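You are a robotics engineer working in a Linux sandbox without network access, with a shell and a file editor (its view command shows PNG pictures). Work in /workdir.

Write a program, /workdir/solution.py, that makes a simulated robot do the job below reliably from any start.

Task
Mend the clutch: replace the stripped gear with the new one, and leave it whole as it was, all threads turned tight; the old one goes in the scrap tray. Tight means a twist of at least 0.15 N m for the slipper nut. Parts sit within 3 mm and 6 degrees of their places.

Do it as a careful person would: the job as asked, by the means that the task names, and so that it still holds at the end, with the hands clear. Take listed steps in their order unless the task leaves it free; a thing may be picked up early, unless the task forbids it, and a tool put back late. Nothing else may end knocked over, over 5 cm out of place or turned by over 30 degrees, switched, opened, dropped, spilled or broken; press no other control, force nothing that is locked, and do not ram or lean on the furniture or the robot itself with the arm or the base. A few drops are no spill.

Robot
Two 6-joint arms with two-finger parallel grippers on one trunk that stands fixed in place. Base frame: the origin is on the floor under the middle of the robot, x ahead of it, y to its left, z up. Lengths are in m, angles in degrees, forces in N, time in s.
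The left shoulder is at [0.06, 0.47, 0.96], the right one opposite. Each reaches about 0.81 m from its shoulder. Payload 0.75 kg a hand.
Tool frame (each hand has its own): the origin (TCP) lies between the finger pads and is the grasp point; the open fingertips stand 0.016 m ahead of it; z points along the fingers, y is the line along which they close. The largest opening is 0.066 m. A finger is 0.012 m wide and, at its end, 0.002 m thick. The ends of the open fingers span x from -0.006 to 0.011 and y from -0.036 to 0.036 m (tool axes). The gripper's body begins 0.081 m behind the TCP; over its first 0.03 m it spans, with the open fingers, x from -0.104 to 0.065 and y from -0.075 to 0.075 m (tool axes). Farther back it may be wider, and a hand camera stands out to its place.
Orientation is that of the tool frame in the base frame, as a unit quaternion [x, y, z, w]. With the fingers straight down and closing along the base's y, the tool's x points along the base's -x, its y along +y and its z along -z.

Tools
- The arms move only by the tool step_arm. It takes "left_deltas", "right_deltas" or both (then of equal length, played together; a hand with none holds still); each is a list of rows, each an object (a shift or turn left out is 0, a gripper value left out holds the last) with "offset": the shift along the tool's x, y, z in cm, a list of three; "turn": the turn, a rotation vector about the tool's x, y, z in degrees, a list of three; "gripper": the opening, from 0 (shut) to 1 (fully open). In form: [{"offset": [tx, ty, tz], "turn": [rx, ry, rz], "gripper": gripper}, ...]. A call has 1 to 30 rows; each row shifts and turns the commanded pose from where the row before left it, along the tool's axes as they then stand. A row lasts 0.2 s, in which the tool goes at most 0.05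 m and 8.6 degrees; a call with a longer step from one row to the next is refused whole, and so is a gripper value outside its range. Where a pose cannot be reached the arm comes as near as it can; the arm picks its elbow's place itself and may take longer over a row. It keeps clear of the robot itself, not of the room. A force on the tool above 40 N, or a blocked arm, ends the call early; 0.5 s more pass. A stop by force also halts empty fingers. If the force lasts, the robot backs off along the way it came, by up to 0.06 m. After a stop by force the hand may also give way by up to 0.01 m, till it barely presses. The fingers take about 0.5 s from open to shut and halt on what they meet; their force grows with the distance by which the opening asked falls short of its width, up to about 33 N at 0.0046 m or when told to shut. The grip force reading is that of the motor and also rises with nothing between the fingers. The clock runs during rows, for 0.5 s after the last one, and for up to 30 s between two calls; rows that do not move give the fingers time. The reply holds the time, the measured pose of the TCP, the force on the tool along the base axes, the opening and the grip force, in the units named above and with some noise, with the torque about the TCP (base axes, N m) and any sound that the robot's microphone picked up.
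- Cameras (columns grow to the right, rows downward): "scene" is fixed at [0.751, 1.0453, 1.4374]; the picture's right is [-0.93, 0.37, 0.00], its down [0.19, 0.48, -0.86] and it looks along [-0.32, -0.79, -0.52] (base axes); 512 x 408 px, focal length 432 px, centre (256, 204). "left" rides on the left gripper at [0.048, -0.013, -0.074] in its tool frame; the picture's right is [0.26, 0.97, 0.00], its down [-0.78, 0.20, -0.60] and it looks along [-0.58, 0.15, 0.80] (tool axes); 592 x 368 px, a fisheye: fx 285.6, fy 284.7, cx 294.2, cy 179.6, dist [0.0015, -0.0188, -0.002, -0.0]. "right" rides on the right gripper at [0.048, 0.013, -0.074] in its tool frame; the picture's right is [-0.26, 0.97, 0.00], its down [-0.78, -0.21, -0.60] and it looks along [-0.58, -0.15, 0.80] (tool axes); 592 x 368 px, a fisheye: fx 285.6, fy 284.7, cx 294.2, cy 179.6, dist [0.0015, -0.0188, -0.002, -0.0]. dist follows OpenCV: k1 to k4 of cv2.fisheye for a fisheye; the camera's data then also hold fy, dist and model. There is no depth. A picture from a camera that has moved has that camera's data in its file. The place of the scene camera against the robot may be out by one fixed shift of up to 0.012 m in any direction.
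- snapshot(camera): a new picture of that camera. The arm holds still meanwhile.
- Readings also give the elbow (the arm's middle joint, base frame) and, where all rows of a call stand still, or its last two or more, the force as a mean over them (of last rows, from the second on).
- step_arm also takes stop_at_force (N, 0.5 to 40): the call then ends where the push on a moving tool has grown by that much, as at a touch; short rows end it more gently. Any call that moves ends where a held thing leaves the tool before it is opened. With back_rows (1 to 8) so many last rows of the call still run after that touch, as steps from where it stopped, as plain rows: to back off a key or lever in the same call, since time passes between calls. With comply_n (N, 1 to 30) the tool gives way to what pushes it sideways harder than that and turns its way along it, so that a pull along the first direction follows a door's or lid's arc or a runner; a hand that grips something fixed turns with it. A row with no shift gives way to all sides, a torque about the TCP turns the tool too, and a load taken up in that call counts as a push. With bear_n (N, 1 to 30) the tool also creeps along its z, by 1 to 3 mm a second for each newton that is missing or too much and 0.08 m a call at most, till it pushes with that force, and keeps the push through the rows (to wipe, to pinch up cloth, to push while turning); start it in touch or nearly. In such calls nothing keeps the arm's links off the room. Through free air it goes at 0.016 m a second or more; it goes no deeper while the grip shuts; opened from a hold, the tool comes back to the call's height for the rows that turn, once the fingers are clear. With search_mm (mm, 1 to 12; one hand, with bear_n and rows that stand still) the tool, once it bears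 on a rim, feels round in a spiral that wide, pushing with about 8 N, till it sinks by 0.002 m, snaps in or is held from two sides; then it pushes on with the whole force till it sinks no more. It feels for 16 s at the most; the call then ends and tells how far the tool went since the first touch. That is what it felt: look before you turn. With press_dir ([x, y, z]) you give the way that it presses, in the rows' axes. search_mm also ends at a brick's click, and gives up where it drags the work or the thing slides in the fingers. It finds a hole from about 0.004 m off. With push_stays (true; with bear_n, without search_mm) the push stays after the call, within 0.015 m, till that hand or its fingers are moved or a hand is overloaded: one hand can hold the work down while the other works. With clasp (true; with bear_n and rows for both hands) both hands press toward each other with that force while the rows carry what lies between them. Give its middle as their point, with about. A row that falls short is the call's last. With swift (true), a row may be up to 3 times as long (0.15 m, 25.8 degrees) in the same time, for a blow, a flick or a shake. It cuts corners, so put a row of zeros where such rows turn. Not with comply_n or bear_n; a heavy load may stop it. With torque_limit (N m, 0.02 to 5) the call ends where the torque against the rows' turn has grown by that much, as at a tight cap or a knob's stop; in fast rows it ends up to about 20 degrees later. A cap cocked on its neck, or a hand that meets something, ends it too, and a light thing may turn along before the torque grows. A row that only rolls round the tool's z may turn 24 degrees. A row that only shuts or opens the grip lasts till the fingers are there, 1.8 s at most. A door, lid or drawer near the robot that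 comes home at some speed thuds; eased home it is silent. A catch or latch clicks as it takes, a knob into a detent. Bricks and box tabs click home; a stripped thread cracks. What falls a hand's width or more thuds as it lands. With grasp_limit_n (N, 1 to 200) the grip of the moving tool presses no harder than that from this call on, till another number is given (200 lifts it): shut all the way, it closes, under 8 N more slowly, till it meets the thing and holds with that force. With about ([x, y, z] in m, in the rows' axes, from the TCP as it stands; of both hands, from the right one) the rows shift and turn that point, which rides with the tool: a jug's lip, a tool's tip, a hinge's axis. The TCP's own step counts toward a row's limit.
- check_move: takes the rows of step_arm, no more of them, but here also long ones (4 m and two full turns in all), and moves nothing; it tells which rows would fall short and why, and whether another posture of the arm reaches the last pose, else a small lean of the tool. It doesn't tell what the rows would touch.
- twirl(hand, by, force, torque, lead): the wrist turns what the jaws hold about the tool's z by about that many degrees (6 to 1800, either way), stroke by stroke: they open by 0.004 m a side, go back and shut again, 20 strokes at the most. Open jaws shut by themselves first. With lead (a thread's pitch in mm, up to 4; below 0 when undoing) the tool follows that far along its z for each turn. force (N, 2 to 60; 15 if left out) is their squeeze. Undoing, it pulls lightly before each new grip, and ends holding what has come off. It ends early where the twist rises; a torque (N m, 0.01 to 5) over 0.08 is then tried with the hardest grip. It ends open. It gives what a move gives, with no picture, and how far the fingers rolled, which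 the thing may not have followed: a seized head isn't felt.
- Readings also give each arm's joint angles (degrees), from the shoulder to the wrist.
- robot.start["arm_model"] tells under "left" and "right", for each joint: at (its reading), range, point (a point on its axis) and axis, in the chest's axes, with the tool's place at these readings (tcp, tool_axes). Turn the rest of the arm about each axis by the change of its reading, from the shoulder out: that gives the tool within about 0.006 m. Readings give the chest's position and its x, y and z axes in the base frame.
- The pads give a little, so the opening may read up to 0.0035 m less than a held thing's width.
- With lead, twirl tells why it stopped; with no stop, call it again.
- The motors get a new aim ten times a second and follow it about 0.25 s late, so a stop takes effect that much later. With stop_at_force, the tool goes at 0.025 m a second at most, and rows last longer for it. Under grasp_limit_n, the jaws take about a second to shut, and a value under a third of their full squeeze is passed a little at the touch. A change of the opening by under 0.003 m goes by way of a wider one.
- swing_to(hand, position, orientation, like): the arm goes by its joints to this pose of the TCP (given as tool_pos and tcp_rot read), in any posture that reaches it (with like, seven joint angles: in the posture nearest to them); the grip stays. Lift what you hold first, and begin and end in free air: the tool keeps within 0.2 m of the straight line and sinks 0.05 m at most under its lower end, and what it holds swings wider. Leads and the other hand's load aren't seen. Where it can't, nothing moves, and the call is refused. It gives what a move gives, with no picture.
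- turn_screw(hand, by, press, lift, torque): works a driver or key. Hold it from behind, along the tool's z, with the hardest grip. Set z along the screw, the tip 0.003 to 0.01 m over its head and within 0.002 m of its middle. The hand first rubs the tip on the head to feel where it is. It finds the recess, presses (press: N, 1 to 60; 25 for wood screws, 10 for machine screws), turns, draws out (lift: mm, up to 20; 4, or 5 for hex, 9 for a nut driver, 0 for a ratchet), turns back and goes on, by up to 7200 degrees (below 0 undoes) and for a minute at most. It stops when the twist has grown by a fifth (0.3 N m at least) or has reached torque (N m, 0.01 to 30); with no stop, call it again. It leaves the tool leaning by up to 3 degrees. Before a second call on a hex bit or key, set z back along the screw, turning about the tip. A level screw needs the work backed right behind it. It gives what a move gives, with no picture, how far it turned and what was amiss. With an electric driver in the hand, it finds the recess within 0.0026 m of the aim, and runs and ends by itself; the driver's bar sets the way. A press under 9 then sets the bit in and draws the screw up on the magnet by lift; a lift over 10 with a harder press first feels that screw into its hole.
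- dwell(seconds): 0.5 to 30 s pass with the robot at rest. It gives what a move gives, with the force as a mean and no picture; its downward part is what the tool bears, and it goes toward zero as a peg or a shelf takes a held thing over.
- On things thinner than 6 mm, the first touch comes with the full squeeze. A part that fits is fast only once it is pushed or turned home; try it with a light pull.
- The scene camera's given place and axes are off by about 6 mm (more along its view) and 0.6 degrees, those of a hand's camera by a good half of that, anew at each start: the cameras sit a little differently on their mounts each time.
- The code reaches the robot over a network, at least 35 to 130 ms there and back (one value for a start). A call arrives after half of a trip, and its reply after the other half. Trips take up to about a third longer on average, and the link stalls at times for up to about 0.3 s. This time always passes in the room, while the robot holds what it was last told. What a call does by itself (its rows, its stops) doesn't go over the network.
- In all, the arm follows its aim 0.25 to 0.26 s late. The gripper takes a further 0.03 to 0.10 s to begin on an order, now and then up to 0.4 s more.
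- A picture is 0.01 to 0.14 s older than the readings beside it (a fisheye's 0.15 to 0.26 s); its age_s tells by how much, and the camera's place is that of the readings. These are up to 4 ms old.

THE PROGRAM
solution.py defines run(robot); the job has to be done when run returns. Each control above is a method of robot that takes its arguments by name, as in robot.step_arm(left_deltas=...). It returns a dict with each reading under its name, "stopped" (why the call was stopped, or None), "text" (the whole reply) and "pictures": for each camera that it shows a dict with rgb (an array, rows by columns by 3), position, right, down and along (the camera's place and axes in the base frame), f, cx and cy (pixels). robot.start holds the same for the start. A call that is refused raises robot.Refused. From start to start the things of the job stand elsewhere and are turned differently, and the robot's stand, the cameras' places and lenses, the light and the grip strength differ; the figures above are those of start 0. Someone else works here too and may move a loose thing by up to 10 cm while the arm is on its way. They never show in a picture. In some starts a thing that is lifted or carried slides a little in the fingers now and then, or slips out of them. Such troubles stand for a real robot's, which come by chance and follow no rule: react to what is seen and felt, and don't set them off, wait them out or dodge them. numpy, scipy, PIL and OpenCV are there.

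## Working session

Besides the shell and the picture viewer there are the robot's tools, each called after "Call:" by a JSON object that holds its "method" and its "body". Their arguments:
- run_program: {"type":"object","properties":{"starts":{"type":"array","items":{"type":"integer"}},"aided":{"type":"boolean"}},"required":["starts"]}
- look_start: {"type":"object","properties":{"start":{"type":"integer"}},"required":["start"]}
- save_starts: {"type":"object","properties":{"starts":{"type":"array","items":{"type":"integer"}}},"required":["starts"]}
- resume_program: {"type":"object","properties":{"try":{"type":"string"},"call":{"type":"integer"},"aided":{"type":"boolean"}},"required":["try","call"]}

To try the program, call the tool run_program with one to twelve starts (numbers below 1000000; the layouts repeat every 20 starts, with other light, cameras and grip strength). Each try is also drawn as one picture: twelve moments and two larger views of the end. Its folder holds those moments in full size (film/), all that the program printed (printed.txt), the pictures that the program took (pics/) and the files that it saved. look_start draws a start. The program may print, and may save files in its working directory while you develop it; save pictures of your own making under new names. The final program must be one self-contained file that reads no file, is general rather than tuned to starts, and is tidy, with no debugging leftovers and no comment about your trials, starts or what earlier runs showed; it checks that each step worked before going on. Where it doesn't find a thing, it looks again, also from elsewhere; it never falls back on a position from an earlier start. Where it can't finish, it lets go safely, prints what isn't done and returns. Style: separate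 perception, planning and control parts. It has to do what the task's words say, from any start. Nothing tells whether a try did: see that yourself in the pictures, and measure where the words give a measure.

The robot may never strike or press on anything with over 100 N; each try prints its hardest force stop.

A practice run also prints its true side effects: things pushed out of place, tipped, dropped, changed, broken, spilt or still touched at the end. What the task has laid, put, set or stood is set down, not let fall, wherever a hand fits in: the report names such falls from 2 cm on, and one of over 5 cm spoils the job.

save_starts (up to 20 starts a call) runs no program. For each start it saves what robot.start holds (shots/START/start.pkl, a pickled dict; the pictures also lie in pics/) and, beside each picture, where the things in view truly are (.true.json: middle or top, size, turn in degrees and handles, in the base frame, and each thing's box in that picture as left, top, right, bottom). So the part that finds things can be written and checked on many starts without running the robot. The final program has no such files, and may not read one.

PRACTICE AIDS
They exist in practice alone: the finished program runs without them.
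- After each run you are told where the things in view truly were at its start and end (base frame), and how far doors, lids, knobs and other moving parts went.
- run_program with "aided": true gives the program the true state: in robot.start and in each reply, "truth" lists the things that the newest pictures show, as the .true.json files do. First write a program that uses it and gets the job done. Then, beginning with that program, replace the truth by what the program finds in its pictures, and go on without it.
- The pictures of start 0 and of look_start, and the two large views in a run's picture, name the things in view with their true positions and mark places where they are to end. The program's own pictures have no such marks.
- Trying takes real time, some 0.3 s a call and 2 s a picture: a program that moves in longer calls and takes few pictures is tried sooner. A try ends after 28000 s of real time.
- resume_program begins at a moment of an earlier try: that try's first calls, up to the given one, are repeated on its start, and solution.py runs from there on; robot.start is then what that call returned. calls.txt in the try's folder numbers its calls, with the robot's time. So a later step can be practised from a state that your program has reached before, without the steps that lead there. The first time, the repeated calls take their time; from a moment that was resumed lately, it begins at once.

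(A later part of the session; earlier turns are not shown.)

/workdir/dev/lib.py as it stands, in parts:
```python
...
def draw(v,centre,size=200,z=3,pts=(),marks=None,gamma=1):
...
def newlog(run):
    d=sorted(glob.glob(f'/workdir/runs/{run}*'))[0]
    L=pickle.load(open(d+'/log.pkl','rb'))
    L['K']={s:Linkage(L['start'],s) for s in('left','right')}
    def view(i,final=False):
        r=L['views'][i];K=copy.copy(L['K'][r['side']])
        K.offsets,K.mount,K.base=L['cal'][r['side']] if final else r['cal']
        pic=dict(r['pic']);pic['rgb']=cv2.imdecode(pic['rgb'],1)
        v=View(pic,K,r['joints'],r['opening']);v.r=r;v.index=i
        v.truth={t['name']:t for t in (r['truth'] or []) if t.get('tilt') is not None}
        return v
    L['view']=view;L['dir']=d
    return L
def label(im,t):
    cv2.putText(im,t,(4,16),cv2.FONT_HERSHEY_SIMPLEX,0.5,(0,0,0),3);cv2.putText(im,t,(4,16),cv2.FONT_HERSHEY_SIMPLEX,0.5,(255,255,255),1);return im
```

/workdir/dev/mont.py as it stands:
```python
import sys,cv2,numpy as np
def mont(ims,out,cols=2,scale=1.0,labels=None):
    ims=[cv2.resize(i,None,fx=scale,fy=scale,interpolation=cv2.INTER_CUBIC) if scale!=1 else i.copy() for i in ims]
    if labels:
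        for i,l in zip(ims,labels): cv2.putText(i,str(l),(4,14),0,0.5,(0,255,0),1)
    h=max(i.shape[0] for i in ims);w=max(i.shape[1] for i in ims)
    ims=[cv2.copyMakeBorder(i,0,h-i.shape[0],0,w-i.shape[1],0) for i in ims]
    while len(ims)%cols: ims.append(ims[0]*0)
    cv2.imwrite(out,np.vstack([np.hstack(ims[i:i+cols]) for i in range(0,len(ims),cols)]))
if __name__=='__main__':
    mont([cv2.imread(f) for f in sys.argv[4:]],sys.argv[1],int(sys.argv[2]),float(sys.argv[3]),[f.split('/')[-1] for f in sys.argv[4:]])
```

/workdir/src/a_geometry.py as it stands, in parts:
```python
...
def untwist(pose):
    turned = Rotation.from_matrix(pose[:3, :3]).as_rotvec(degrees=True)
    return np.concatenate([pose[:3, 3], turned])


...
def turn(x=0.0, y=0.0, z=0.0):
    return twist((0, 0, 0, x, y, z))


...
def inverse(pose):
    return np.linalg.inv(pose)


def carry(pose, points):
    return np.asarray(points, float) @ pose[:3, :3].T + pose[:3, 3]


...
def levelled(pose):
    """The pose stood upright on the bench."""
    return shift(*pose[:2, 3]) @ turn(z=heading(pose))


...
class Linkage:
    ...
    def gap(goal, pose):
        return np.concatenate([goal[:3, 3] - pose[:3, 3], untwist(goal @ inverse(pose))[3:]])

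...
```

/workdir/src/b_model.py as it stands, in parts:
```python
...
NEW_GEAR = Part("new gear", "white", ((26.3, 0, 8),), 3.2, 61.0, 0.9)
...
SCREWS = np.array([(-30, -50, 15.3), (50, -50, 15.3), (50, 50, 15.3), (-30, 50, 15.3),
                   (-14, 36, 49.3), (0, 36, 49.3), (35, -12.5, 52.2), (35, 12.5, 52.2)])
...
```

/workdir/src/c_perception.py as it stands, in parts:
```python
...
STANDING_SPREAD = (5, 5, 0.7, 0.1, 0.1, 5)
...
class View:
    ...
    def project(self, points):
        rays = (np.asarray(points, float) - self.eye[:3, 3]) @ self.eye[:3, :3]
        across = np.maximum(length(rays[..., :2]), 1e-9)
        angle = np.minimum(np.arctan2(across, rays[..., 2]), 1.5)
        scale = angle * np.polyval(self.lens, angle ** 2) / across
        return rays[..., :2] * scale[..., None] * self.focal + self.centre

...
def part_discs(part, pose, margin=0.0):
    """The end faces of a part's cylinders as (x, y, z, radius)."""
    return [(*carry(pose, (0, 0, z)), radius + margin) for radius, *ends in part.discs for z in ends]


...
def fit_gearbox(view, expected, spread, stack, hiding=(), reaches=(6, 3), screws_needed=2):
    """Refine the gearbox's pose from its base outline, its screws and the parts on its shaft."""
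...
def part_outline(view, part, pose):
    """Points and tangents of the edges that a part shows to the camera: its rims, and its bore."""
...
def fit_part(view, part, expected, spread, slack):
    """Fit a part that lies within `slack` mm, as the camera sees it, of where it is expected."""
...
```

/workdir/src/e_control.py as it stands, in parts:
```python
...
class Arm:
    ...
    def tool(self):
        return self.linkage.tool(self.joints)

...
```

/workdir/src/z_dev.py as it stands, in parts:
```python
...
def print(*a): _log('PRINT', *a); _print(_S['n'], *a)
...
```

Call:
{"method": "run_program", "body": {"starts": [1,3,6,8,9,12], "aided": true}}

```text
start 1: the program ran to its end; ended at 733 s after 638 calls; force stops 0; side effects: none; picture: runs/014_start1/film.png
truly, at the start (base frame, m): new gear middle [0.387, 0.051, 0.854], turned 90.0 degrees; pressure plate middle [0.418, 0.16, 0.925], turned -90.0 degrees; slipper nut middle [0.418, 0.16, 0.958], turned -90.0 degrees; stripped gear middle [0.418, 0.16, 0.915], turned -90.0 degrees; scrap tray top [0.463, -0.088, 0.854], turned -56.0 degrees; gearbox middle [0.428, 0.16, 0.906], turned -90.0 degrees; steering wheel middle [0.616, 0.306, 1.002], turned to 0.0 degrees (shut 0.0, open 35.0); steering trim knob middle [0.657, 0.318, 1.043], turned to -0.0 degrees (shut -90.0, open 90.0); transmitter power switch middle [0.657, 0.367, 1.042], slid to 0.0 (shut 0.0, open 0.008); radio transmitter middle [0.66, 0.332, 0.966], turned -90.0 degrees; yellow-ringed spare front wheel middle [0.61, 0.2, 0.867], turned -90.0 degrees
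truly, at the end (base frame, m): new gear middle [0.418, 0.16, 0.915], turned 42.0 degrees; pressure plate middle [0.401, 0.329, 0.856], turned -104.0 degrees; slipper spring middle [0.451, 0.301, 0.857], turned -105.0 degrees; spring retainer middle [0.463, 0.261, 0.854], turned -138.0 degrees; slipper nut middle [0.412, 0.271, 0.855], turned -112.0 degrees; stripped gear middle [0.466, -0.087, 0.858], turned 73.0 degrees; scrap tray top [0.463, -0.088, 0.854], turned -56.0 degrees; steering wheel middle [0.616, 0.306, 1.002], turned to 0.0 degrees (shut 0.0, open 35.0); gearbox middle [0.428, 0.16, 0.906], turned -90.0 degrees; clutch leaflet middle [0.468, 0.64, 0.983], turned -90.0 degrees
truly, parts that move: steering wheel turns from 0 (shut) to 35 (open) degrees: 0 at the start, 0 to 0 on the way, 0 at the end; steering trim knob turns from -90 (shut) to 90 (open) degrees: -0 at the start, -0 to -0 on the way, -0 at the end; transmitter power switch slides from 0 (shut) to 8 (open) mm: 0 at the start, 0 to 0 on the way, 0 at the end; truing lever turns from 0 (shut) to 28 (open) degrees: -0 at the start, -0 to -0 on the way, -0 at the end; truer arbor turns from 0 (shut) to 360 (open) degrees: -0 at the start, -0 to -0 on the way, -0 at the end; truer switch slides from 0 (shut) to 12 (open) mm: 0 at the start, 0 to 0 on the way, 0 at the end; throttle trigger turns from 0 (shut) to 24 (open) degrees: -0 at the start, -0 to -0 on the way, -0 at the end
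300 Trying again, because the stripped gear does not slide off the shaft.
445 Trying again, because the stripped gear does not get in the scrap tray.
563 Trying again, because the left hand stays 3.0 mm off its goal.
599 Trying again, because the left hand stays 2.1 mm off its goal.
632 Stopping, because the left hand stays 2.5 mm off its goal. Not done: put the pressure plate on the shaft; put the spring on the shaft; put the spring retainer on the shaft; put the slipper nut on the shaft; tighten the slipper nut.

start 3: the program ran to its end; ended at 762 s after 645 calls; force stops 0; side effects: none; picture: runs/014_start3/film.png
truly, at the start (base frame, m): new gear middle [0.452, -0.084, 0.854], turned -144.0 degrees; pressure plate middle [0.368, 0.11, 0.925], turned -90.0 degrees; slipper spring middle [0.368, 0.11, 0.938], turned -90.0 degrees; spring retainer middle [0.368, 0.11, 0.949], turned -90.0 degrees; slipper nut middle [0.368, 0.11, 0.958], turned -90.0 degrees; stripped gear middle [0.368, 0.11, 0.915], turned -90.0 degrees; scrap tray top [0.324, -0.151, 0.854], turned -92.0 degrees; scrap tray middle [0.324, -0.151, 0.86], turned -92.0 degrees; gearbox middle [0.378, 0.11, 0.906], turned -90.0 degrees; steering wheel middle [0.566, 0.256, 1.002], turned to 0.0 degrees (shut 0.0, open 35.0); steering trim knob middle [0.607, 0.268, 1.043], turned to -0.0 degrees (shut -90.0, open 90.0); transmitter power switch middle [0.607, 0.317, 1.042], slid to 0.0 (shut 0.0, open 0.008); truing lever middle [0.626, 0.003, 1.005], turned to -0.0 degrees (shut 0.0, open 28.0); radio transmitter middle [0.61, 0.282, 0.966], turned -90.0 degrees; yellow-ringed spare front wheel middle [0.56, 0.15, 0.867], turned -90.0 degrees; clutch leaflet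 middle [0.387, 0.512, 0.983], turned -92.0 degrees
truly, at the end (base frame, m): new gear middle [0.367, 0.11, 0.915], turned -19.0 degrees; pressure plate middle [0.456, 0.2, 0.856], turned -144.0 degrees; slipper spring middle [0.405, 0.21, 0.857], turned -132.0 degrees; spring retainer middle [0.366, 0.209, 0.854], turned -139.0 degrees; slipper nut middle [0.349, 0.001, 0.855], turned -73.0 degrees; stripped gear middle [0.322, -0.152, 0.858], turned -78.0 degrees; scrap tray top [0.325, -0.151, 0.854], turned -92.0 degrees; clutch leaflet middle [0.387, 0.512, 0.983], turned -92.0 degrees; steering wheel middle [0.566, 0.256, 1.002], turned to 0.0 degrees (shut 0.0, open 35.0); scrap tray middle [0.325, -0.151, 0.86], turned -92.0 degrees; steering trim knob middle [0.607, 0.268, 1.043], turned to -0.0 degrees (shut -90.0, open 90.0); gearbox middle [0.378, 0.11, 0.906], turned -90.0 degrees; radio transmitter middle [0.61, 0.282, 0.966], turned -90.0 degrees
truly, parts that move: steering wheel turns from 0 (shut) to 35 (open) degrees: 0 at the start, 0 to 0 on the way, 0 at the end; steering trim knob turns from -90 (shut) to 90 (open) degrees: -0 at the start, -0 to -0 on the way, -0 at the end; transmitter power switch slides from 0 (shut) to 8 (open) mm: 0 at the start, 0 to 0 on the way, 0 at the end; truing lever turns from 0 (shut) to 28 (open) degrees: -0 at the start, -0 to -0 on the way, -0 at the end; truer arbor turns from 0 (shut) to 360 (open) degrees: -0 at the start, -0 to -0 on the way, -0 at the end; truer switch slides from 0 (shut) to 12 (open) mm: 0 at the start, 0 to 0 on the way, 0 at the end; throttle trigger turns from 0 (shut) to 24 (open) degrees: -0 at the start, -0 to -0 on the way, -0 at the end
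390 Trying again, because the stripped gear does not get in the scrap tray.
539 Trying again, because the new gear does not get on the shaft.
574 Trying again, because the left hand stays 2.3 mm off its goal.
606 Trying again, because the left hand stays 2.5 mm off its goal.
639 Stopping, because the left hand stays 2.7 mm off its goal. Not done: put the pressure plate on the shaft; put the spring on the shaft; put the spring retainer on the shaft; put the slipper nut on the shaft; tighten the slipper nut.

start 6: the program ran to its end; ended at 637 s after 518 calls; force stops 0; side effects: none; picture: runs/014_start6/film.png
truly, at the start (base frame, m): new gear middle [0.334, 0.019, 0.854], turned 29.0 degrees; pressure plate middle [0.318, 0.16, 0.925], turned -90.0 degrees; slipper spring middle [0.318, 0.16, 0.938], turned -90.0 degrees; spring retainer middle [0.318, 0.16, 0.949], turned -90.0 degrees; slipper nut middle [0.318, 0.16, 0.958], turned -90.0 degrees; stripped gear middle [0.318, 0.16, 0.915], turned -90.0 degrees; scrap tray top [0.409, -0.101, 0.854], turned -75.0 degrees; steering wheel middle [0.516, 0.306, 1.002], turned to 0.0 degrees (shut 0.0, open 35.0); steering trim knob middle [0.557, 0.318, 1.043], turned to -0.0 degrees (shut -90.0, open 90.0); gearbox middle [0.328, 0.16, 0.906], turned -90.0 degrees; transmitter power switch middle [0.557, 0.367, 1.042], slid to 0.0 (shut 0.0, open 0.008); scrap tray middle [0.409, -0.101, 0.86], turned -75.0 degrees; radio transmitter middle [0.56, 0.332, 0.966], turned -90.0 degrees; throttle trigger middle [0.56, 0.359, 0.951], turned to -0.0 degrees (shut 0.0, open 24.0); yellow-ringed spare front wheel middle [0.51, 0.2, 0.867], turned -90.0 degrees; truing lever middle [0.576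, 0.053, 1.005], turned to -0.0 degrees (shut 0.0, open 28.0)
truly, at the end (base frame, m): new gear middle [0.318, 0.16, 0.915], turned -3.0 degrees; pressure plate middle [0.399, 0.259, 0.856], turned -157.0 degrees; slipper spring middle [0.417, 0.109, 0.857], turned -126.0 degrees; spring retainer middle [0.32, 0.259, 0.854], turned -147.0 degrees; slipper nut middle [0.397, 0.068, 0.855], turned -81.0 degrees; stripped gear middle [0.407, -0.101, 0.858], turned 20.0 degrees; scrap tray top [0.409, -0.101, 0.854], turned -75.0 degrees; steering wheel middle [0.516, 0.306, 1.002], turned to 0.0 degrees (shut 0.0, open 35.0); steering trim knob middle [0.557, 0.318, 1.043], turned to -0.0 degrees (shut -90.0, open 90.0); clutch leaflet middle [0.343, 0.56, 0.983], turned -95.0 degrees; gearbox middle [0.328, 0.16, 0.906], turned -90.0 degrees; radio transmitter middle [0.56, 0.332, 0.966], turned -90.0 degrees; yellow-ringed spare front wheel middle [0.51, 0.2, 0.867], turned -90.0 degrees; scrap tray middle [0.409, -0.101, 0.86], turned -75.0 degrees
truly, parts that move: steering wheel turns from 0 (shut) to 35 (open) degrees: 0 at the start, 0 to 0 on the way, 0 at the end; steering trim knob turns from -90 (shut) to 90 (open) degrees: -0 at the start, -0 to -0 on the way, -0 at the end; transmitter power switch slides from 0 (shut) to 8 (open) mm: 0 at the start, 0 to 0 on the way, 0 at the end; throttle trigger turns from 0 (shut) to 24 (open) degrees: -0 at the start, -0 to -0 on the way, -0 at the end; truing lever turns from 0 (shut) to 28 (open) degrees: -0 at the start, -0 to -0 on the way, -0 at the end; truer switch slides from 0 (shut) to 12 (open) mm: 0 at the start, 0 to 0 on the way, 0 at the end; truer arbor turns from 0 (shut) to 360 (open) degrees: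 -0 at the start, -0 to -0 on the way, -0 at the end
450 Trying again, because the left hand stays 2.3 mm off its goal.
481 Trying again, because the left hand stays 2.1 mm off its goal.
512 Stopping, because the left hand stays 2.2 mm off its goal. Not done: put the pressure plate on the shaft; put the spring on the shaft; put the spring retainer on the shaft; put the slipper nut on the shaft; tighten the slipper nut.

start 8: the program ran to its end; ended at 755 s after 635 calls; force stops 0; side effects: none; picture: runs/014_start8/film.png
truly, at the start (base frame, m): new gear middle [0.438, 0.015, 0.854], turned -136.0 degrees; pressure plate middle [0.318, 0.11, 0.925], turned -90.0 degrees; slipper spring middle [0.318, 0.11, 0.938], turned -90.0 degrees; spring retainer middle [0.318, 0.11, 0.949], turned -90.0 degrees; slipper nut middle [0.318, 0.11, 0.958], turned -90.0 degrees; stripped gear middle [0.318, 0.11, 0.915], turned -90.0 degrees; scrap tray top [0.415, -0.173, 0.854], turned -93.0 degrees; steering wheel middle [0.516, 0.256, 1.002], turned to 0.0 degrees (shut 0.0, open 35.0); steering trim knob middle [0.557, 0.268, 1.043], turned to -0.0 degrees (shut -90.0, open 90.0); transmitter power switch middle [0.557, 0.317, 1.042], slid to 0.0 (shut 0.0, open 0.008); radio transmitter middle [0.56, 0.282, 0.966], turned -90.0 degrees; gearbox middle [0.328, 0.11, 0.906], turned -90.0 degrees; throttle trigger middle [0.56, 0.309, 0.951], turned to -0.0 degrees (shut 0.0, open 24.0); clutch leaflet middle [0.336, 0.506, 0.983], turned -95.0 degrees; scrap tray middle [0.415, -0.173, 0.86], turned -93.0 degrees; yellow-ringed spare front wheel middle [0.51, 0.15, 0.867], turned -90.0 degrees
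truly, at the end (base frame, m): new gear middle [0.318, 0.111, 0.915], turned -66.0 degrees; pressure plate middle [0.298, -0.039, 0.856], turned -116.0 degrees; slipper spring middle [0.287, 0.011, 0.857], turned -85.0 degrees; spring retainer middle [0.32, 0.21, 0.854], turned -141.0 degrees; slipper nut middle [0.337, 0.002, 0.855], turned -94.0 degrees; stripped gear middle [0.413, -0.172, 0.858], turned -144.0 degrees; scrap tray top [0.415, -0.173, 0.854], turned -93.0 degrees; clutch leaflet middle [0.336, 0.506, 0.983], turned -95.0 degrees; steering wheel middle [0.516, 0.256, 1.002], turned to 0.0 degrees (shut 0.0, open 35.0); transmitter power switch middle [0.557, 0.317, 1.042], slid to 0.0 (shut 0.0, open 0.008); steering trim knob middle [0.557, 0.268, 1.043], turned to -0.0 degrees (shut -90.0, open 90.0); throttle trigger middle [0.56, 0.309, 0.951], turned to -0.0 degrees (shut 0.0, open 24.0); radio transmitter middle [0.56, 0.282, 0.966], turned -90.0 degrees; gearbox middle [0.328, 0.11, 0.906], turned -90.0 degrees; scrap tray middle [0.415, -0.173, 0.86], turned -93.0 degrees; sanding block middle [0.54, -0.215, 0.865], turned 0.0 degrees
truly, parts that move: steering wheel turns from 0 (shut) to 35 (open) degrees: 0 at the start, 0 to 0 on the way, 0 at the end; steering trim knob turns from -90 (shut) to 90 (open) degrees: -0 at the start, -0 to -0 on the way, -0 at the end; transmitter power switch slides from 0 (shut) to 8 (open) mm: 0 at the start, 0 to 0 on the way, 0 at the end; throttle trigger turns from 0 (shut) to 24 (open) degrees: -0 at the start, -0 to -0 on the way, -0 at the end; truing lever turns from 0 (shut) to 28 (open) degrees: -0 at the start, -0 to -0 on the way, -0 at the end; truer switch slides from 0 (shut) to 12 (open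) mm: 0 at the start, 0 to 0 on the way, 0 at the end; truer arbor turns from 0 (shut) to 360 (open) degrees: -0 at the start, -0 to -0 on the way, -0 at the end
402 Trying again, because the stripped gear does not get in the scrap tray.
563 Trying again, because the left hand stays 2.5 mm off its goal.
596 Trying again, because the left hand stays 2.6 mm off its goal.
629 Stopping, because the left hand stays 2.5 mm off its goal. Not done: put the pressure plate on the shaft; put the spring on the shaft; put the spring retainer on the shaft; put the slipper nut on the shaft; tighten the slipper nut.

start 9: the program ran to its end; ended at 693 s after 532 calls; force stops 0; side effects: none; picture: runs/014_start9/film.png
truly, at the start (base frame, m): new gear middle [0.447, -0.033, 0.854], turned -15.0 degrees; pressure plate middle [0.318, 0.06, 0.925], turned -90.0 degrees; slipper spring middle [0.318, 0.06, 0.938], turned -90.0 degrees; spring retainer middle [0.318, 0.06, 0.949], turned -90.0 degrees; slipper nut middle [0.318, 0.06, 0.958], turned -90.0 degrees; stripped gear middle [0.318, 0.06, 0.915], turned -90.0 degrees; scrap tray top [0.296, -0.202, 0.854], turned -33.0 degrees; steering wheel middle [0.516, 0.206, 1.002], turned to 0.0 degrees (shut 0.0, open 35.0); gearbox middle [0.328, 0.06, 0.906], turned -90.0 degrees; steering trim knob middle [0.557, 0.218, 1.043], turned to -0.0 degrees (shut -90.0, open 90.0); scrap tray middle [0.296, -0.202, 0.86], turned -33.0 degrees; transmitter power switch middle [0.557, 0.267, 1.042], slid to 0.0 (shut 0.0, open 0.008); radio transmitter middle [0.56, 0.232, 0.966], turned -90.0 degrees; yellow-ringed spare front wheel middle [0.51, 0.1, 0.867], turned -90.0 degrees; throttle trigger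 middle [0.56, 0.259, 0.951], turned to -0.0 degrees (shut 0.0, open 24.0); truing lever middle [0.575, -0.047, 1.005], turned to -0.0 degrees (shut 0.0, open 28.0)
truly, at the end (base frame, m): new gear middle [0.42, 0.198, 0.854], turned -178.0 degrees; pressure plate middle [0.319, 0.229, 0.856], turned -121.0 degrees; slipper spring middle [0.359, 0.198, 0.857], turned -123.0 degrees; spring retainer middle [0.369, 0.159, 0.854], turned -138.0 degrees; slipper nut middle [0.318, 0.171, 0.855], turned -83.0 degrees; stripped gear middle [0.291, -0.201, 0.858], turned 162.0 degrees; scrap tray top [0.296, -0.202, 0.854], turned -33.0 degrees; clutch leaflet middle [0.341, 0.548, 0.983], turned -85.0 degrees; scrap tray middle [0.296, -0.202, 0.86], turned -33.0 degrees; steering wheel middle [0.516, 0.206, 1.002], turned to 0.0 degrees (shut 0.0, open 35.0); steering trim knob middle [0.557, 0.218, 1.043], turned to -0.0 degrees (shut -90.0, open 90.0); radio transmitter middle [0.56, 0.232, 0.966], turned -90.0 degrees; sanding block middle [0.54, -0.265, 0.865], turned 0.0 degrees; gearbox middle [0.328, 0.06, 0.906], turned -90.0 degrees
truly, parts that move: steering wheel turns from 0 (shut) to 35 (open) degrees: 0 at the start, 0 to 0 on the way, 0 at the end; steering trim knob turns from -90 (shut) to 90 (open) degrees: -0 at the start, -0 to -0 on the way, -0 at the end; transmitter power switch slides from 0 (shut) to 8 (open) mm: 0 at the start, 0 to 0 on the way, 0 at the end; throttle trigger turns from 0 (shut) to 24 (open) degrees: -0 at the start, -0 to -0 on the way, -0 at the end; truing lever turns from 0 (shut) to 28 (open) degrees: -0 at the start, -0 to -0 on the way, -0 at the end; truer switch slides from 0 (shut) to 12 (open) mm: 0 at the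 start, 0 to 0 on the way, 0 at the end; truer arbor turns from 0 (shut) to 360 (open) degrees: -0 at the start, -0 to -0 on the way, -0 at the end
367 Trying again, because the stripped gear does not get in the scrap tray.
445 Trying again, because a pose is beyond the left arm's reach.
482 Trying again, because a pose is beyond the left arm's reach.
513 Stopping, because a pose is beyond the left arm's reach. Not done: put the new gear on the shaft; put the pressure plate on the shaft; put the spring on the shaft; put the spring retainer on the shaft; put the slipper nut on the shaft; tighten the slipper nut.

start 12: the program ran to its end; ended at 667 s after 556 calls; force stops 1, the hardest at 44 N; side effects: none; picture: runs/014_start12/film.png
truly, at the start (base frame, m): new gear middle [0.473, 0.047, 0.854], turned 86.0 degrees; pressure plate middle [0.368, 0.16, 0.925], turned -90.0 degrees; slipper spring middle [0.368, 0.16, 0.938], turned -90.0 degrees; slipper nut middle [0.368, 0.16, 0.958], turned -90.0 degrees; stripped gear middle [0.368, 0.16, 0.915], turned -90.0 degrees; scrap tray top [0.351, -0.029, 0.854], turned -62.0 degrees; steering wheel middle [0.566, 0.306, 1.002], turned to 0.0 degrees (shut 0.0, open 35.0); gearbox middle [0.378, 0.16, 0.906], turned -90.0 degrees; steering trim knob middle [0.607, 0.318, 1.043], turned to -0.0 degrees (shut -90.0, open 90.0); transmitter power switch middle [0.607, 0.367, 1.042], slid to 0.0 (shut 0.0, open 0.008); radio transmitter middle [0.61, 0.332, 0.966], turned -90.0 degrees; throttle trigger middle [0.61, 0.359, 0.951], turned to -0.0 degrees (shut 0.0, open 24.0); yellow-ringed spare front wheel middle [0.56, 0.2, 0.867], turned -90.0 degrees; clutch leaflet middle [0.375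, 0.593, 0.983], turned -91.0 degrees; truing lever middle [0.626, 0.053, 1.005], turned to -0.0 degrees (shut 0.0, open 28.0); scrap tray middle [0.351, -0.029, 0.86], turned -62.0 degrees
truly, at the end (base frame, m): new gear middle [0.368, 0.16, 0.915], turned 168.0 degrees; pressure plate middle [0.427, 0.271, 0.856], turned -154.0 degrees; slipper spring middle [0.467, 0.111, 0.857], turned -137.0 degrees; spring retainer middle [0.397, 0.062, 0.854], turned -139.0 degrees; slipper nut middle [0.367, 0.271, 0.855], turned -62.0 degrees; stripped gear middle [0.354, -0.028, 0.858], turned 115.0 degrees; scrap tray top [0.351, -0.029, 0.854], turned -62.0 degrees; clutch leaflet middle [0.375, 0.593, 0.983], turned -91.0 degrees; steering wheel middle [0.579, 0.3, 1.002], turned to -0.6 degrees (shut 0.0, open 35.0); gearbox middle [0.378, 0.16, 0.906], turned -90.0 degrees; transmitter power switch middle [0.621, 0.361, 1.042], slid to 0.0 (shut 0.0, open 0.008); steering trim knob middle [0.621, 0.312, 1.043], turned to -0.0 degrees (shut -90.0, open 90.0); throttle trigger middle [0.624, 0.354, 0.951], turned to -0.0 degrees (shut 0.0, open 24.0); radio transmitter middle [0.624, 0.326, 0.966], turned -90.0 degrees
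truly, parts that move: steering wheel turns from 0 (shut) to 35 (open) degrees: 0 at the start, -18.5 to 17 on the way, -0.6 at the end; steering trim knob turns from -90 (shut) to 90 (open) degrees: -0 at the start, -0 to -0 on the way, -0 at the end; transmitter power switch slides from 0 (shut) to 8 (open) mm: 0 at the start, 0 to 0 on the way, 0 at the end; throttle trigger turns from 0 (shut) to 24 (open) degrees: -0 at the start, -0 to -0 on the way, -0 at the end; truing lever turns from 0 (shut) to 28 (open) degrees: -0 at the start, -0 to -0 on the way, -0 at the end; truer arbor turns from 0 (shut) to 360 (open) degrees: -0 at the start, -0 to -0 on the way, -0 at the end; truer switch slides from 0 (shut) to 12 (open) mm: 0 at the start, 0 to 0 on the way, 0 at the end
264 Trying again, because the left arm stopped: stopped in row 4 (left hand): the force on the tool passed its limit at 44 N (the readings are from after the stop); the commanded pose is now the measured one.
377 Trying again, because the new gear does not lie in the fingers as it was taken.
486 Trying again, because the left hand stays 2.2 mm off its goal.
518 Trying again, because the left hand stays 3.2 mm off its goal.
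550 Stopping, because the left hand stays 2.8 mm off its goal. Not done: put the pressure plate on the shaft; put the spring on the shaft; put the spring retainer on the shaft; put the slipper nut on the shaft; tighten the slipper nut.
```

```bash
cd /workdir && cat > dev/tr.sh <<'EOF'
#!/bin/sh
# tr.sh run from to
awk -v a=$2 -v b=$3 '$1>=a && $1<=b' /workdir/runs/$1/trace.txt | sed -E 's/^ *([0-9]+) +[0-9.]+ /\1 /; s/ +/ /g; s/ -> None//; s/\[ /[/g' | grep -Ev "${4:-XXXX}" | cut -c1-150
EOF
chmod +x dev/tr.sh; dev/tr.sh 014_start12 250 275;echo; dev/tr.sh 014_start12 350 380; echo;  dev/tr.sh 014_start12 450 487; echo; dev/tr.sh 014_start1 285 447 "settle|track"
```

```text
259 > set_down stripped gear in the scrap tray left/0
262 TRUTH v32 stripped gear [489. 310. 141.] tilt 0
262 take_stock v32 [0] tray [348.93 -25.98 -0.05] white[471. 53. -0.] brass[363. 273. -0.] black[394. 66. -0.] red[464. 117. -0.] blue[422. 274. 0.]
264 STOP stopped in row 4 (left hand): the force on the tool passed its limit at 44 N (the readings are from after the stop); the commanded pose is no
264 PRINT Trying again, because the left arm stopped: stopped in row 4 (left hand): the force on the tool passed its limit at 44 N (the readings are f
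264 > recover 
267 > set_down stripped gear on the bench left/0
270 TRUTH v33 stripped gear [489. 308. 136.] tilt 1
270 TRUTH v33 radio transmitter [622. 325. 116.] tilt 0
270 take_stock v33 [0] tray [348.93 -25.98 -0.05] white[470. 54. -0.] brass[362. 273. -0.] black[394. 67. -0.] red[464. 117. -0.] blue[422. 274. 0.]

351 TRUTH v41 new gear [490. 307. 4.] tilt 0
351 confirm new gear [1] [484.74 310.6 -0.03]
351 > take_from_bench new gear on the shaft
356 confirm new gear [1] [484.48 310.85 -0.02]
358 settle left [484.19 307.87 19.98] 1.00 [1] [0.16 -0.85 -0.61 -0.21 -0.22 -0.01]
363 feel_down left [484.19 307.87 15.98] -> 0.17 [5] [-1.33 -0.03 1.14 0. 0.19 -0.02]
370 settle left [484.19 307.87 18.16] [7] [0.25 0.07 0.43 -0.02 -0.08 0.17]
371 seize new gear [484.48 310.85 0.16] [484.19 307.87 18.16] [8] [3.91 0. 18.46 0.34 0.27 -0.25] o=52.7
372 > put_on_shaft new gear
377 TRUTH v43 new gear [367. 159. 131.] tilt 0
377 track_gearbox v43 -> True [0] [363.82 162.88 -0.17 -0. -0.02 0.65] [363.78 162.88 112.83]
377 PRINT Trying again, because the new gear does not lie in the fingers as it was taken.
377 > recover 
379 > set_down new gear on the bench left/0

452 feel_down left [366.24 162.37 78.09] -> 0.29 [25] [0.95 -0.14 1.15 0.16 -0.18 -0.13]
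456 TRUTH v48 new gear [368. 160. 65.] tilt 0
456 track_gearbox v48 -> True [0] [363.69 162.69 0.36 -0.01 -0.03 0.66] [363.63 162.7 113.36]
456 height_on_shaft v48 new gear -> 0.03 [0] 
456 > bring pressure plate on the shaft
456 > take_from_bench pressure plate on the shaft
460 confirm pressure plate [1] [421.89 275.04 0.08]
462 settle left [424.88 275.12 18.83] 1.00 [1] [-0.18 -0.65 0.23 -0.08 -0.09 -0.33]
466 feel_down left [424.88 275.12 19.08] -> -2.83 [4] [-0.8 -0.07 -2.67 -0.1 0.27 0.11]
486 PRINT Trying again, because the left hand stays 2.2 mm off its goal.
486 > recover 

286 height_on_shaft v32 stripped gear -> 0.39 [0] 
293 seize stripped gear [411.14 145.57 60.83] [414.09 144.99 78.83] [6] [3.46 0. 17.71 0.03 0.08 0.02] o=53.0
300 PRINT Trying again, because the stripped gear does not slide off the shaft.
300 > recover 
303 > bring stripped gear in the scrap tray
303 > take_from_shaft stripped gear
305 height_on_shaft v33 stripped gear -> 0.97 [0] 
311 seize stripped gear [410.89 145.67 60.48] [413.83 145.08 78.48] [5] [3.3 0. 20.22 -0.18 -0.01 0.02] o=53.0
321 > set_down stripped gear in the scrap tray left/0
324 TRUTH v34 stripped gear [526. 272. 136.] tilt 1
324 take_stock v34 [0] tray [451.45 -102.35 -0.06] white[378. 40. -0.] brass[408. 257. -0.] black[459. 245. 0.] red[449. 285. -0.] blue[400. 315. 0.]
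330 feel_down left [521.5 252.73 18. ] -> 2.01 [4] [-1.58 0.1 2.29 -0.11 0.14 0.17]
333 TRUTH v35 stripped gear [523. 272. 4.] tilt 0
333 confirm stripped gear [1] [519.64 254.85 0.01]
333 > take_from_bench stripped gear in the scrap tray
338 confirm stripped gear [1] [519.07 255.65 -0.01]
345 feel_down left [516.42 255.42 17.42] -> 1.06 [5] [-1.67 -1.16 1.18 -0.02 0.06 -0.19]
358 seize stripped gear [519.07 255.65 1.05] [516.42 255.42 20.48] [13] [5.36 0. 19.47 0.3 20.28 0.17] o=52.8
359 > set_down stripped gear in the scrap tray left/20
363 TRUTH v37 stripped gear [485. 30. 135.] tilt 1
363 take_stock v37 [0] tray [451.6 -103.11 -0.04] white[378. 40. -0.] brass[408. 257. -0.] black[459. 245. 0.] red[449. 285. -0.] blue[400. 315. 0.]
370 feel_down left [469.45 17.68 19.43] -> 1.24 [5] [0.13 -0.06 1.4 0.2 0.04 0.04]
373 TRUTH v38 stripped gear [482. 32. 4.] tilt 0
373 confirm stripped gear [1] [471.91 15.58 0.04]
373 > take_from_bench stripped gear in the scrap tray
376 > calibrate right [410.84 145.7 -0.52] ()
402 cal [8.78 12.54 -14.36 0.93 0.16 -58.92] [96.34 -30.9 39.18 -10.9 -40.54 -5.39] [341.33 192.93 0.1 -74.57 -15.41 -32.64] [291.39 200.25 408.16 307
402 cal [-3.13 -21.85 56.53 -12.55 -28.01 -80.26] [62.37 34.34 51.7 19.72 -34.31 -2.39] [422.28 -60.82 -46.56 -108.04 -18.08 4.57] [215.4 164.78 338.4
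402 cal [0.02 -0.36 1.22 -1.27 -2.06 -2.59] [-1.35 -1.89 -4.69 0.03 0.06 0.35] [425.14 156.59 -4.06 0.23 -0.36 -0.14] [2.42 1.79 1.46 1.77] 4
406 confirm stripped gear [1] [470.33 15.3 0.03]
415 feel_down right [466.73 11.27 17.38] -> 1.52 [4] [0.55 -0.03 1.48 0.1 0.02 -0.04]
430 seize stripped gear [470.33 15.3 1.55] [466.73 11.27 20.91] [15] [5.54 0. 19.12 -0.27 30.15 0.3 ] o=52.2
431 > set_down stripped gear in the scrap tray right/30
435 TRUTH v47 stripped gear [464. -88. 134.] tilt 1
435 take_stock v47 [0] tray [446.97 -102.5 -0.02] white[378. 40. -0.] brass[408. 257. -0.] black[459. 245. 0.] red[449. 285. -0.] blue[400. 315. 0.]
442 feel_down right [446.47 -101.4 23.32] -> 2.89 [5] [-0.45 -0.23 2.78 -0.16 0.19 -0.03]
445 TRUTH v48 stripped gear [466. -87. 8.] tilt 0
445 confirm stripped gear [1] [452.17 -103.67 4.03]
445 PRINT Trying again, because the stripped gear does not get in the scrap tray.
445 > recover 
```

```bash
cd /workdir && dev/tr.sh 014_start9 366 446 "settle|track"; for s in 1 3 6 8 9 12; do echo S$s; dev/tr.sh 014_start$s 0 9999 | grep -E " cal |measure_held" | cut -c1-200; dev/tr.sh 014_start$s 0 9999 | grep height_on | awk '{printf "%s:%s ", $(NF-3), $(NF-1)}'; echo; done
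cat > /tmp/a.py <<'EOF'
import sys;sys.path.insert(0,'/workdir/dev')
from lib import *
L=newlog('014_start1');K=L['K']['left'];K.offsets,K.mount,K.base=L['cal']['left']
for c in L['calls']:
    if 292<c['n']<301 or 311<c['n']<322:
        print(c['n'],c['where'].split('/')[-1][:6],'z %.1f'%(c['tool'][2,3]-18),'err',K.gap(c['tool'],c['goal']),c['F'])
EOF
python /tmp/a.py
```

```text
367 TRUTH v46 stripped gear [291. -201. 8.] tilt 0
367 confirm stripped gear [1] [324.84 -198.71 4.01]
367 PRINT Trying again, because the stripped gear does not get in the scrap tray.
367 > recover 
370 > bring stripped gear in the scrap tray
370 > bring new gear on the shaft
370 > take_from_bench new gear on the shaft
376 confirm new gear [1] [473.43 -27.92 -0.02]
388 feel_down left [472.52 -22.59 17.33] -> 0.24 [5] [-0.43 -0.05 0.3 0.12 0.23 0.09]
401 seize new gear [473.43 -27.92 0.22] [472.52 -22.59 19.57] [13] [5.07 0. 18.81 0.08 29.99 0.27] o=52.2
402 > set_down new gear on the shaft left/30
406 TRUTH v48 new gear [417. 196. 138.] tilt 1
406 take_stock v48 [0] tray [329.82 -198.97 0.01] brass[342. 176. -0.] black[392. 164. 0.] red[383. 204. -0.] blue[342. 232. 0.] tan[325. -199. 4.]
413 feel_down left [440.07 207.12 19.36] -> 0.28 [5] [-1.57 -1.41 0.37 -0.09 0.44 -0.33]
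416 TRUTH v49 new gear [419. 197. 4.] tilt 0
416 confirm new gear [1] [441.97 202.21 -0.02]
416 > take_from_bench new gear on the shaft
421 confirm new gear [1] [442.65 201.68 -0.02]
429 feel_down left [442.39 198.69 15.98] -> -0.45 [5] [0.48 -0.55 -0.59 0.1 0.04 -0.08]
435 seize new gear [442.65 201.68 -0.46] [442.39 198.69 17.54] [6] [3.2 0. 18.61 0.11 -0.01 -0.19] o=52.2
436 > put_on_shaft new gear
441 TRUTH v51 new gear [319. 61. 133.] tilt 0
441 > refind_gearbox 
441 > search [342.91 63.1 0.12] the gearbox
444 TRUTH v52 new gear [269. 106. 157.] tilt 0
444 take_stock v52 [0] tray [329.82 -198.97 0.01] brass[342. 175. -0.] black[392. 163. 0.] red[382. 203. -0.] blue[342. 233. -0.] tan[325. -199. 4.]
445 PRINT Trying again, because a pose is beyond the left arm's reach.
445 > recover 
446 > set_down new gear on the bench left/0
S1
16 cal [-0.08 -0.77 -0.13 5.18 0.01 -0.51] [3.91 1.34 2.66 -0.4 0.06 0.1 ] [411.23 145.72 5.7 -0.36 -0.4 -1.33] [2.43 1.83 1.92 1.48 4.79 3.3 ] 6
402 cal [8.78 12.54 -14.36 0.93 0.16 -58.92] [96.34 -30.9 39.18 -10.9 -40.54 -5.39] [341.33 192.93 0.1 -74.57 -15.41 -32.64] [291.39 200.25 408.16 307
402 cal [-3.13 -21.85 56.53 -12.55 -28.01 -80.26] [62.37 34.34 51.7 19.72 -34.31 -2.39] [422.28 -60.82 -46.56 -108.04 -18.08 4.57] [215.4 164.78 338.4
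402 cal [0.02 -0.36 1.22 -1.27 -2.06 -2.59] [-1.35 -1.89 -4.69 0.03 0.06 0.35] [425.14 156.59 -4.06 0.23 -0.36 -0.14] [2.42 1.79 1.46 1.77] 4
479 measure_held v50 new gear [0] [3.48 0.12 17.79 -0.35 -0.32 0.17]
nut:0.84 nut:1.01 nut:1.75 nut:2.69 nut:3.43 nut:4.28 nut:5.01 nut:5.22 nut:6.10 nut:5.97 retainer:4.35 spring:0.27 plate:0.52 gear:0.39 gear:0.97 gear:-0.27 
S3
19 cal [-0.05 -0.85 0.24 2.11 -1.66 -2.25] [-2.16 2.82 3.09 0.07 0.19 0.02] [370.08 103.47 4.99 -0.52 -0.59 -0.68] [3.15 1.64 2.82 1.6 2.95 1.99] 6
358 cal [79.67 27.14 16.99 4.77 -38.77 195.43] [-11.56 79.39 86.75 58.25 12.39 -6.48] [-433.38 -69.37 -252. 80.8 119.29 -23.21] [350.6 201.11 339.24 3
358 cal [1.05 -15.96 64.69 -3.65 -36.94 -42.42] [9.85 10.2 -0.17 6.47 -1.84 -0.78] [284.39 -82.33 -198.44 -9.94 4.36 51.52] [556.53 63.5 94.88 150.14 
358 cal [0. 0.58 -0.54 -1.15 1.62 -1.66] [4.75 -0.1 -3.2 0.51 0.68 0.29] [367.25 107.34 -0.89 0.12 0.25 -1.17] [2.22 2.32 1.56 2.11] 7
508 measure_held v55 new gear [0] [3.69 -0.04 16.76 0.08 0.43 -0.01]
nut:1.25 nut:0.89 nut:1.92 nut:2.73 nut:3.84 nut:4.22 nut:5.26 nut:6.18 nut:5.39 retainer:4.03 spring:1.07 plate:1.61 gear:0.09 gear:-0.17 
S6
22 cal [0.06 -0.37 0.52 -4.35 0.89 -3.07] [-0.62 2.18 3.13 0.15 0.32 -0.01] [319.87 168.69 2.55 -0.79 -0.23 1.28] [3.14 1.55 2.52 2.2 3.32 1.78] 6
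317 cal [77.82 42.99 -6.02 0.01 -23.99 214.05] [34.44 84. 89.11 48.72 -13.45 -8.01] [-470.47 -65.23 -340.79 63.5 125.52 -69.56] [359.84 152.38 456.97 
317 cal [-0.04 0.17 0.97 1.51 -1.47 -1.29] [0.67 2.74 3.34 0.52 -0.3 0.1 ] [314.65 161.5 -11. -0.22 0.06 0.39] [2.12 1.4 2.25 2. 1.96] 4
383 measure_held v49 new gear [0] [3.24 -0.02 18.42 -0.14 0.1 0.04]
nut:0.68 nut:0.93 nut:1.72 nut:2.65 nut:3.47 nut:4.34 nut:5.32 nut:5.45 nut:6.80 retainer:4.90 spring:0.78 plate:1.07 gear:0.17 gear:0.54 
S8
20 cal [-0.58 -4.58 -1.66 -2.9 -0.04 5.11] [-0.03 -0.44 -2.2 -0.99 -0.16 -0.69] [345.38 95.02 46.58 -7.28 -5.36 10.12] [50.64 37.68 75.61 52.71 65.43 
20 cal [0.05 -0.4 -0.04 -2.69 1.3 0.89] [-0.6 0.17 -2.58 0.3 0.22 -0.3 ] [319.79 115.49 3.65 -0.39 -0.39 1.08] [2.57 1.79 2.02 2.7 1.29] 6
371 cal [5.22 30.11 -38.4 3.55 1.45 -62.86] [98.46 -27.66 41.73 -6.79 -38.07 -7.72] [292.87 205.42 -50.19 -84.04 -30.09 -15.54] [364.53 296.67 483.5 4
371 cal [1.89 30.87 -39.41 0.02 0.56 -52.88] [74.15 -33.1 21.68 -9.33 -29.29 -4.96] [348.65 191.15 -53.73 -65.55 -21.14 -4.76] [276.19 220.76 330.2 31
371 cal [-0.02 0.64 -0.32 0.56 -0.72 0.98] [0.06 0.53 -0.66 0.39 0.3 -0.1 ] [319.04 113.39 -6.7 -0.13 -0.41 0.13] [2.05 2.15 1.56 2.2 ] 6
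483 measure_held v51 new gear [0] [3.68 -0.09 15.78 -0.04 -0.36 0.06]
nut:0.31 nut:0.99 nut:2.33 nut:3.12 nut:3.54 nut:4.87 nut:5.18 nut:6.77 nut:6.05 retainer:3.68 spring:0.40 plate:1.00 gear:0.34 gear:-0.11 
S9
21 cal [0.05 -0.6 -0.4 -2.79 -4.43 2.22] [-1.4 4.56 2.62 -0.26 0.27 0.03] [343.56 62.99 9.77 -0.91 -0.62 0.82] [3.05 2.15 2.02 2. 2.26 1.98] 6
331 cal [14.8 14.52 24.56 3.4 -33.59 131.54] [-99.61 58.59 111.45 37.32 52.56 4.82] [161.16 116.9 -216.53 102.92 15.04 -29.72] [633.29 205.52 623.12 5
331 cal [-33.69 47.27 -10.88 -4.72 81.73 -45.21] [40.58 -48.12 -15.16 -12.3 -17.83 -2.46] [298.74 -358.56 56.01 -119.67 70.77 29.71] [281.13 238.56 29
331 cal [0.01 1.09 -0.47 -0.87 -0.32 -1.86] [-0.78 -0.41 -5.53 0.11 0.43 -0.19] [322.31 60.38 -6.17 0.03 -0.03 -1.18] [2.94 3.51 1.37 6.7 ] 6
nut:0.21 nut:0.93 nut:1.93 nut:2.66 nut:3.52 nut:4.23 nut:5.15 nut:6.12 nut:5.79 retainer:5.10 spring:0.85 plate:1.07 gear:0.36 
S12
18 cal [0.03 -0.32 0.1 -1.32 1.84 2.48] [-1.78 1.01 -1.66 0.31 0.02 -0.15] [363.8 162.8 2.44 -0.2 -0.19 0.57] [3.41 1.81 4.48 2.05 3.63 1.54] 6
415 measure_held v47 new gear [0] [2.93 0.06 17.04 -0.2 0.11 0.11]
nut:0.78 nut:1.07 nut:1.73 nut:2.55 nut:3.30 nut:4.24 nut:5.17 nut:6.59 nut:4.92 retainer:4.46 spring:0.28 plate:1.40 gear:0.06 gear:0.03 
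294 take_f z 65.4 err [ 0.68 -0.43 -1.29  0.13  0.12  0.09] [0.2, 0.6, -2.3]
295 take_f z 68.3 err [ 0.53 -0.16 -4.11  0.28  0.3   0.07] [-0.5, 0.2, -4.0]
296 take_f z 73.1 err [ 0.17 -0.39 -5.13  0.41  0.45  0.  ] [0.0, -0.4, -3.3]
297 take_f z 78.1 err [ 0.62 -0.32 -5.96  0.44  0.42  0.03] [0.0, -0.3, -3.5]
298 take_f z 83.8 err [ 0.47 -0.62 -6.08  0.42  0.39  0.02] [1.6, -0.9, -4.0]
299 take_f z 60.3 err [ 0.72 -0.61 -0.54  0.16  0.29  0.09] [0.6, -0.5, 6.6]
312 take_f z 64.0 err [-0.25  0.47 -2.38  0.23  0.26 -0.03] [-1.3, 1.3, -2.0]
313 take_f z 71.5 err [ 0.37 -0.24 -0.73  0.05  0.05  0.08] [3.7, -2.2, -3.0]
314 take_f z 75.0 err [-0.37  0.32 -3.    0.26  0.25  0.03] [0.9, -0.7, -3.6]
315 take_f z 80.6 err [ 0.06  0.11 -3.27  0.19  0.16 -0.  ] [0.1, 0.0, -3.3]
316 take_f z 86.3 err [ 0.02  0.17 -3.41  0.23  0.22  0.01] [-0.2, -0.9, -3.3]
317 take_f z 92.9 err [ 0.07  0.24 -2.66  0.45  0.43  0.01] [1.3, -0.6, -3.8]
318 take_f z 98.1 err [ 0.43  0.13 -3.31  0.3   0.23 -0.02] [0.7, 1.2, -4.0]
319 take_f z 103.8 err [ 0.38 -0.05 -3.49  0.32  0.2  -0.02] [0.1, 0.1, -3.6]
320 take_f z 109.7 err [-0.25 -0.59 -3.46  0.11  0.38  0.  ] [0.5, 0.5, -3.5]
321 take_f z 117.4 err [ 0.21 -0.69 -1.63  0.21  0.4  -0.01] [-1.0, 0.3, -3.6]
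```

```bash
cd /workdir && cat > /tmp/a.py <<'EOF'
import sys;sys.path.insert(0,'/workdir/dev')
from lib import *
ims=[]
for run,i in (('12',43),('8',51),('3',55),('9',51)):
    L=newlog('014_start'+run+'/') ;v=L['view'](i);ih=v.r['in_hand']
    f=fit_part(v,NEW_GEAR,v.tool@ih,(2,0.3,0.5,0.5,1.5,0.1),2);print(run,v.debug[2],untwist(inverse(v.tool)@f.pose@turn(y=180)),ih[:3,3])
    o=part_outline(v,NEW_GEAR,f.pose)
    if run!='9': ims.append(label(draw(v,v.project(f.pose[:3,3]),200,2,carry(f.pose,np.vstack([o[0][0],o[1][0]])),v.debug[0]),run))
    G=levelled(v.r['gearbox'])
    g=fit_gearbox(v,G,STANDING_SPREAD,[],part_discs(NEW_GEAR,inverse(G)@v.tool@ih,3.0));print(g.support,[len(x.points) for x in v.debug[2]])
    if run!='8': ims.append(label(draw(v,(296,150),400,1,carry(g.pose,SCREWS),v.debug[0]),run))
mont(ims,'/tmp/m.png',3)
EOF
sed -i "s#d=sorted(glob.glob(f'/workdir/runs/{run}\*'))\[0\]#d=sorted(glob.glob(f'/workdir/runs/{run}'.rstrip('/')+'*'),key=len)[0]#" dev/lib.py; python /tmp/a.py
```

```text
12 [0.53 0.64 0.86] [ 4.19 -0.09 17.89  0.28  0.51 -0.25] [ 3.91  0.   18.46]
0.9375 [48, 4]
8 [0.94 0.68 0.9 ] [ 3.68 -0.09 15.78 -0.04 -0.36  0.06] [ 2.96  0.   16.21]
0.9583333333333334 [48, 6]
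3 [0.94 0.65 0.9 ] [ 3.69 -0.04 16.76  0.08  0.43 -0.01] [ 3.25  0.   17.08]
0.8857142857142857 [34, 4]
9 [0.82 0.66 0.93] [ 3.   -0.02 18.   -0.05  0.73 -0.19] [ 3.2   0.   18.61]
0.0 [22, 2]
```

View /tmp/m.png

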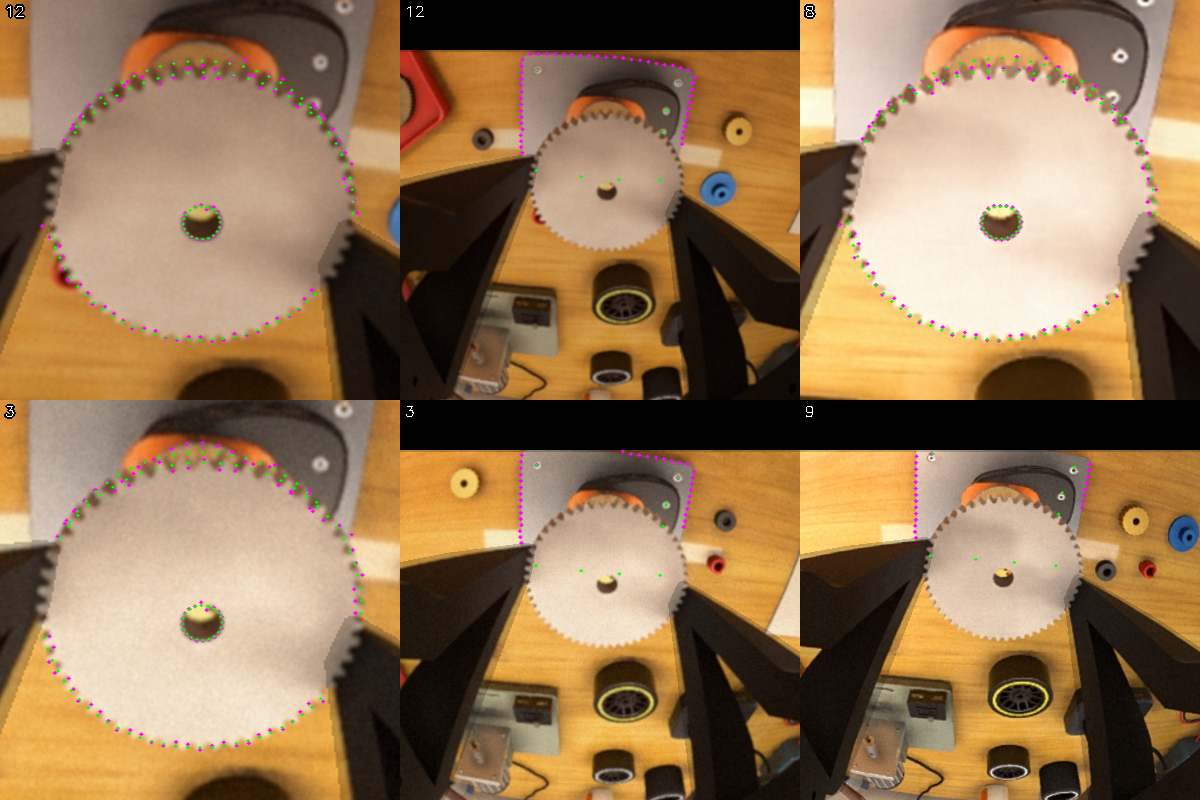

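```bash
cd /workdir && dev/tr.sh 014_start8 455 530 | grep -v track; for s in 1 3 6 8 9 12; do dev/tr.sh 014_start$s 0 9999 | grep -E "feel_down" | awk '{printf "%s ", $8}'; echo; done
```

```text
459 settle left [441.36 62.42 19.98] 1.00 [4] [-0.67 0.38 0.45 0.05 0.21 0.08]
464 feel_down left [441.36 62.42 15.98] -> 0.41 [5] [-0.49 0.36 0.73 -0.13 0.12 0.03]
476 settle left [441.36 62.42 18.39] [12] [0.25 0.26 0.94 0.01 -0.02 0.02]
477 seize new gear [440.67 65.34 0.39] [441.36 62.42 18.39] [13] [2.96 0. 16.21 0.05 0.15 0.06] o=53.1
478 > put_on_shaft new gear
483 TRUTH v51 new gear [316. 109. 134.] tilt 0
483 measure_held v51 new gear [0] [3.68 -0.09 15.78 -0.04 -0.36 0.06]
497 settle left [322.92 115.22 131.62] 0.30 [14] [0.29 -0.36 0.2 -0.28 -0.12 -0.04]
522 feel_down left [322.92 115.22 76.62] -> 0.91 [25] [-0.36 0.15 1.13 -0.19 -0.09 -0.01]
526 TRUTH v52 new gear [318. 111. 65.] tilt 0
526 height_on_shaft v52 new gear -> -0.11 [0] 
526 > bring pressure plate on the shaft
526 > take_from_bench pressure plate on the shaft
530 confirm pressure plate [1] [302.27 -34.88 0.05]
-> -> -> -0.45 -> 1.06 1.24 1.52 2.89 0.64 0.25 -2.44 -2.53 -2.87 
-> -> -> -0.36 -> 1.27 1.05 1.16 -> 1.60 0.97 0.54 0.78 0.20 0.49 -2.64 -2.72 -2.78 
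-> -> -> 0.87 -> 3.22 3.25 0.41 0.49 -2.57 -2.50 -> 
-> -> -> 0.92 -> 0.32 0.98 1.88 0.70 0.53 -0.81 0.41 0.91 -2.50 -2.64 -2.46 
-> -> -> -0.46 -> -0.11 0.55 0.58 2.06 0.24 0.28 -0.45 -> -0.44 -> -0.21 -> 
-> -> -> 0.38 -> 0.65 -0.49 0.50 0.39 0.17 -> 0.41 0.29 -2.83 -3.04 -2.84 
```

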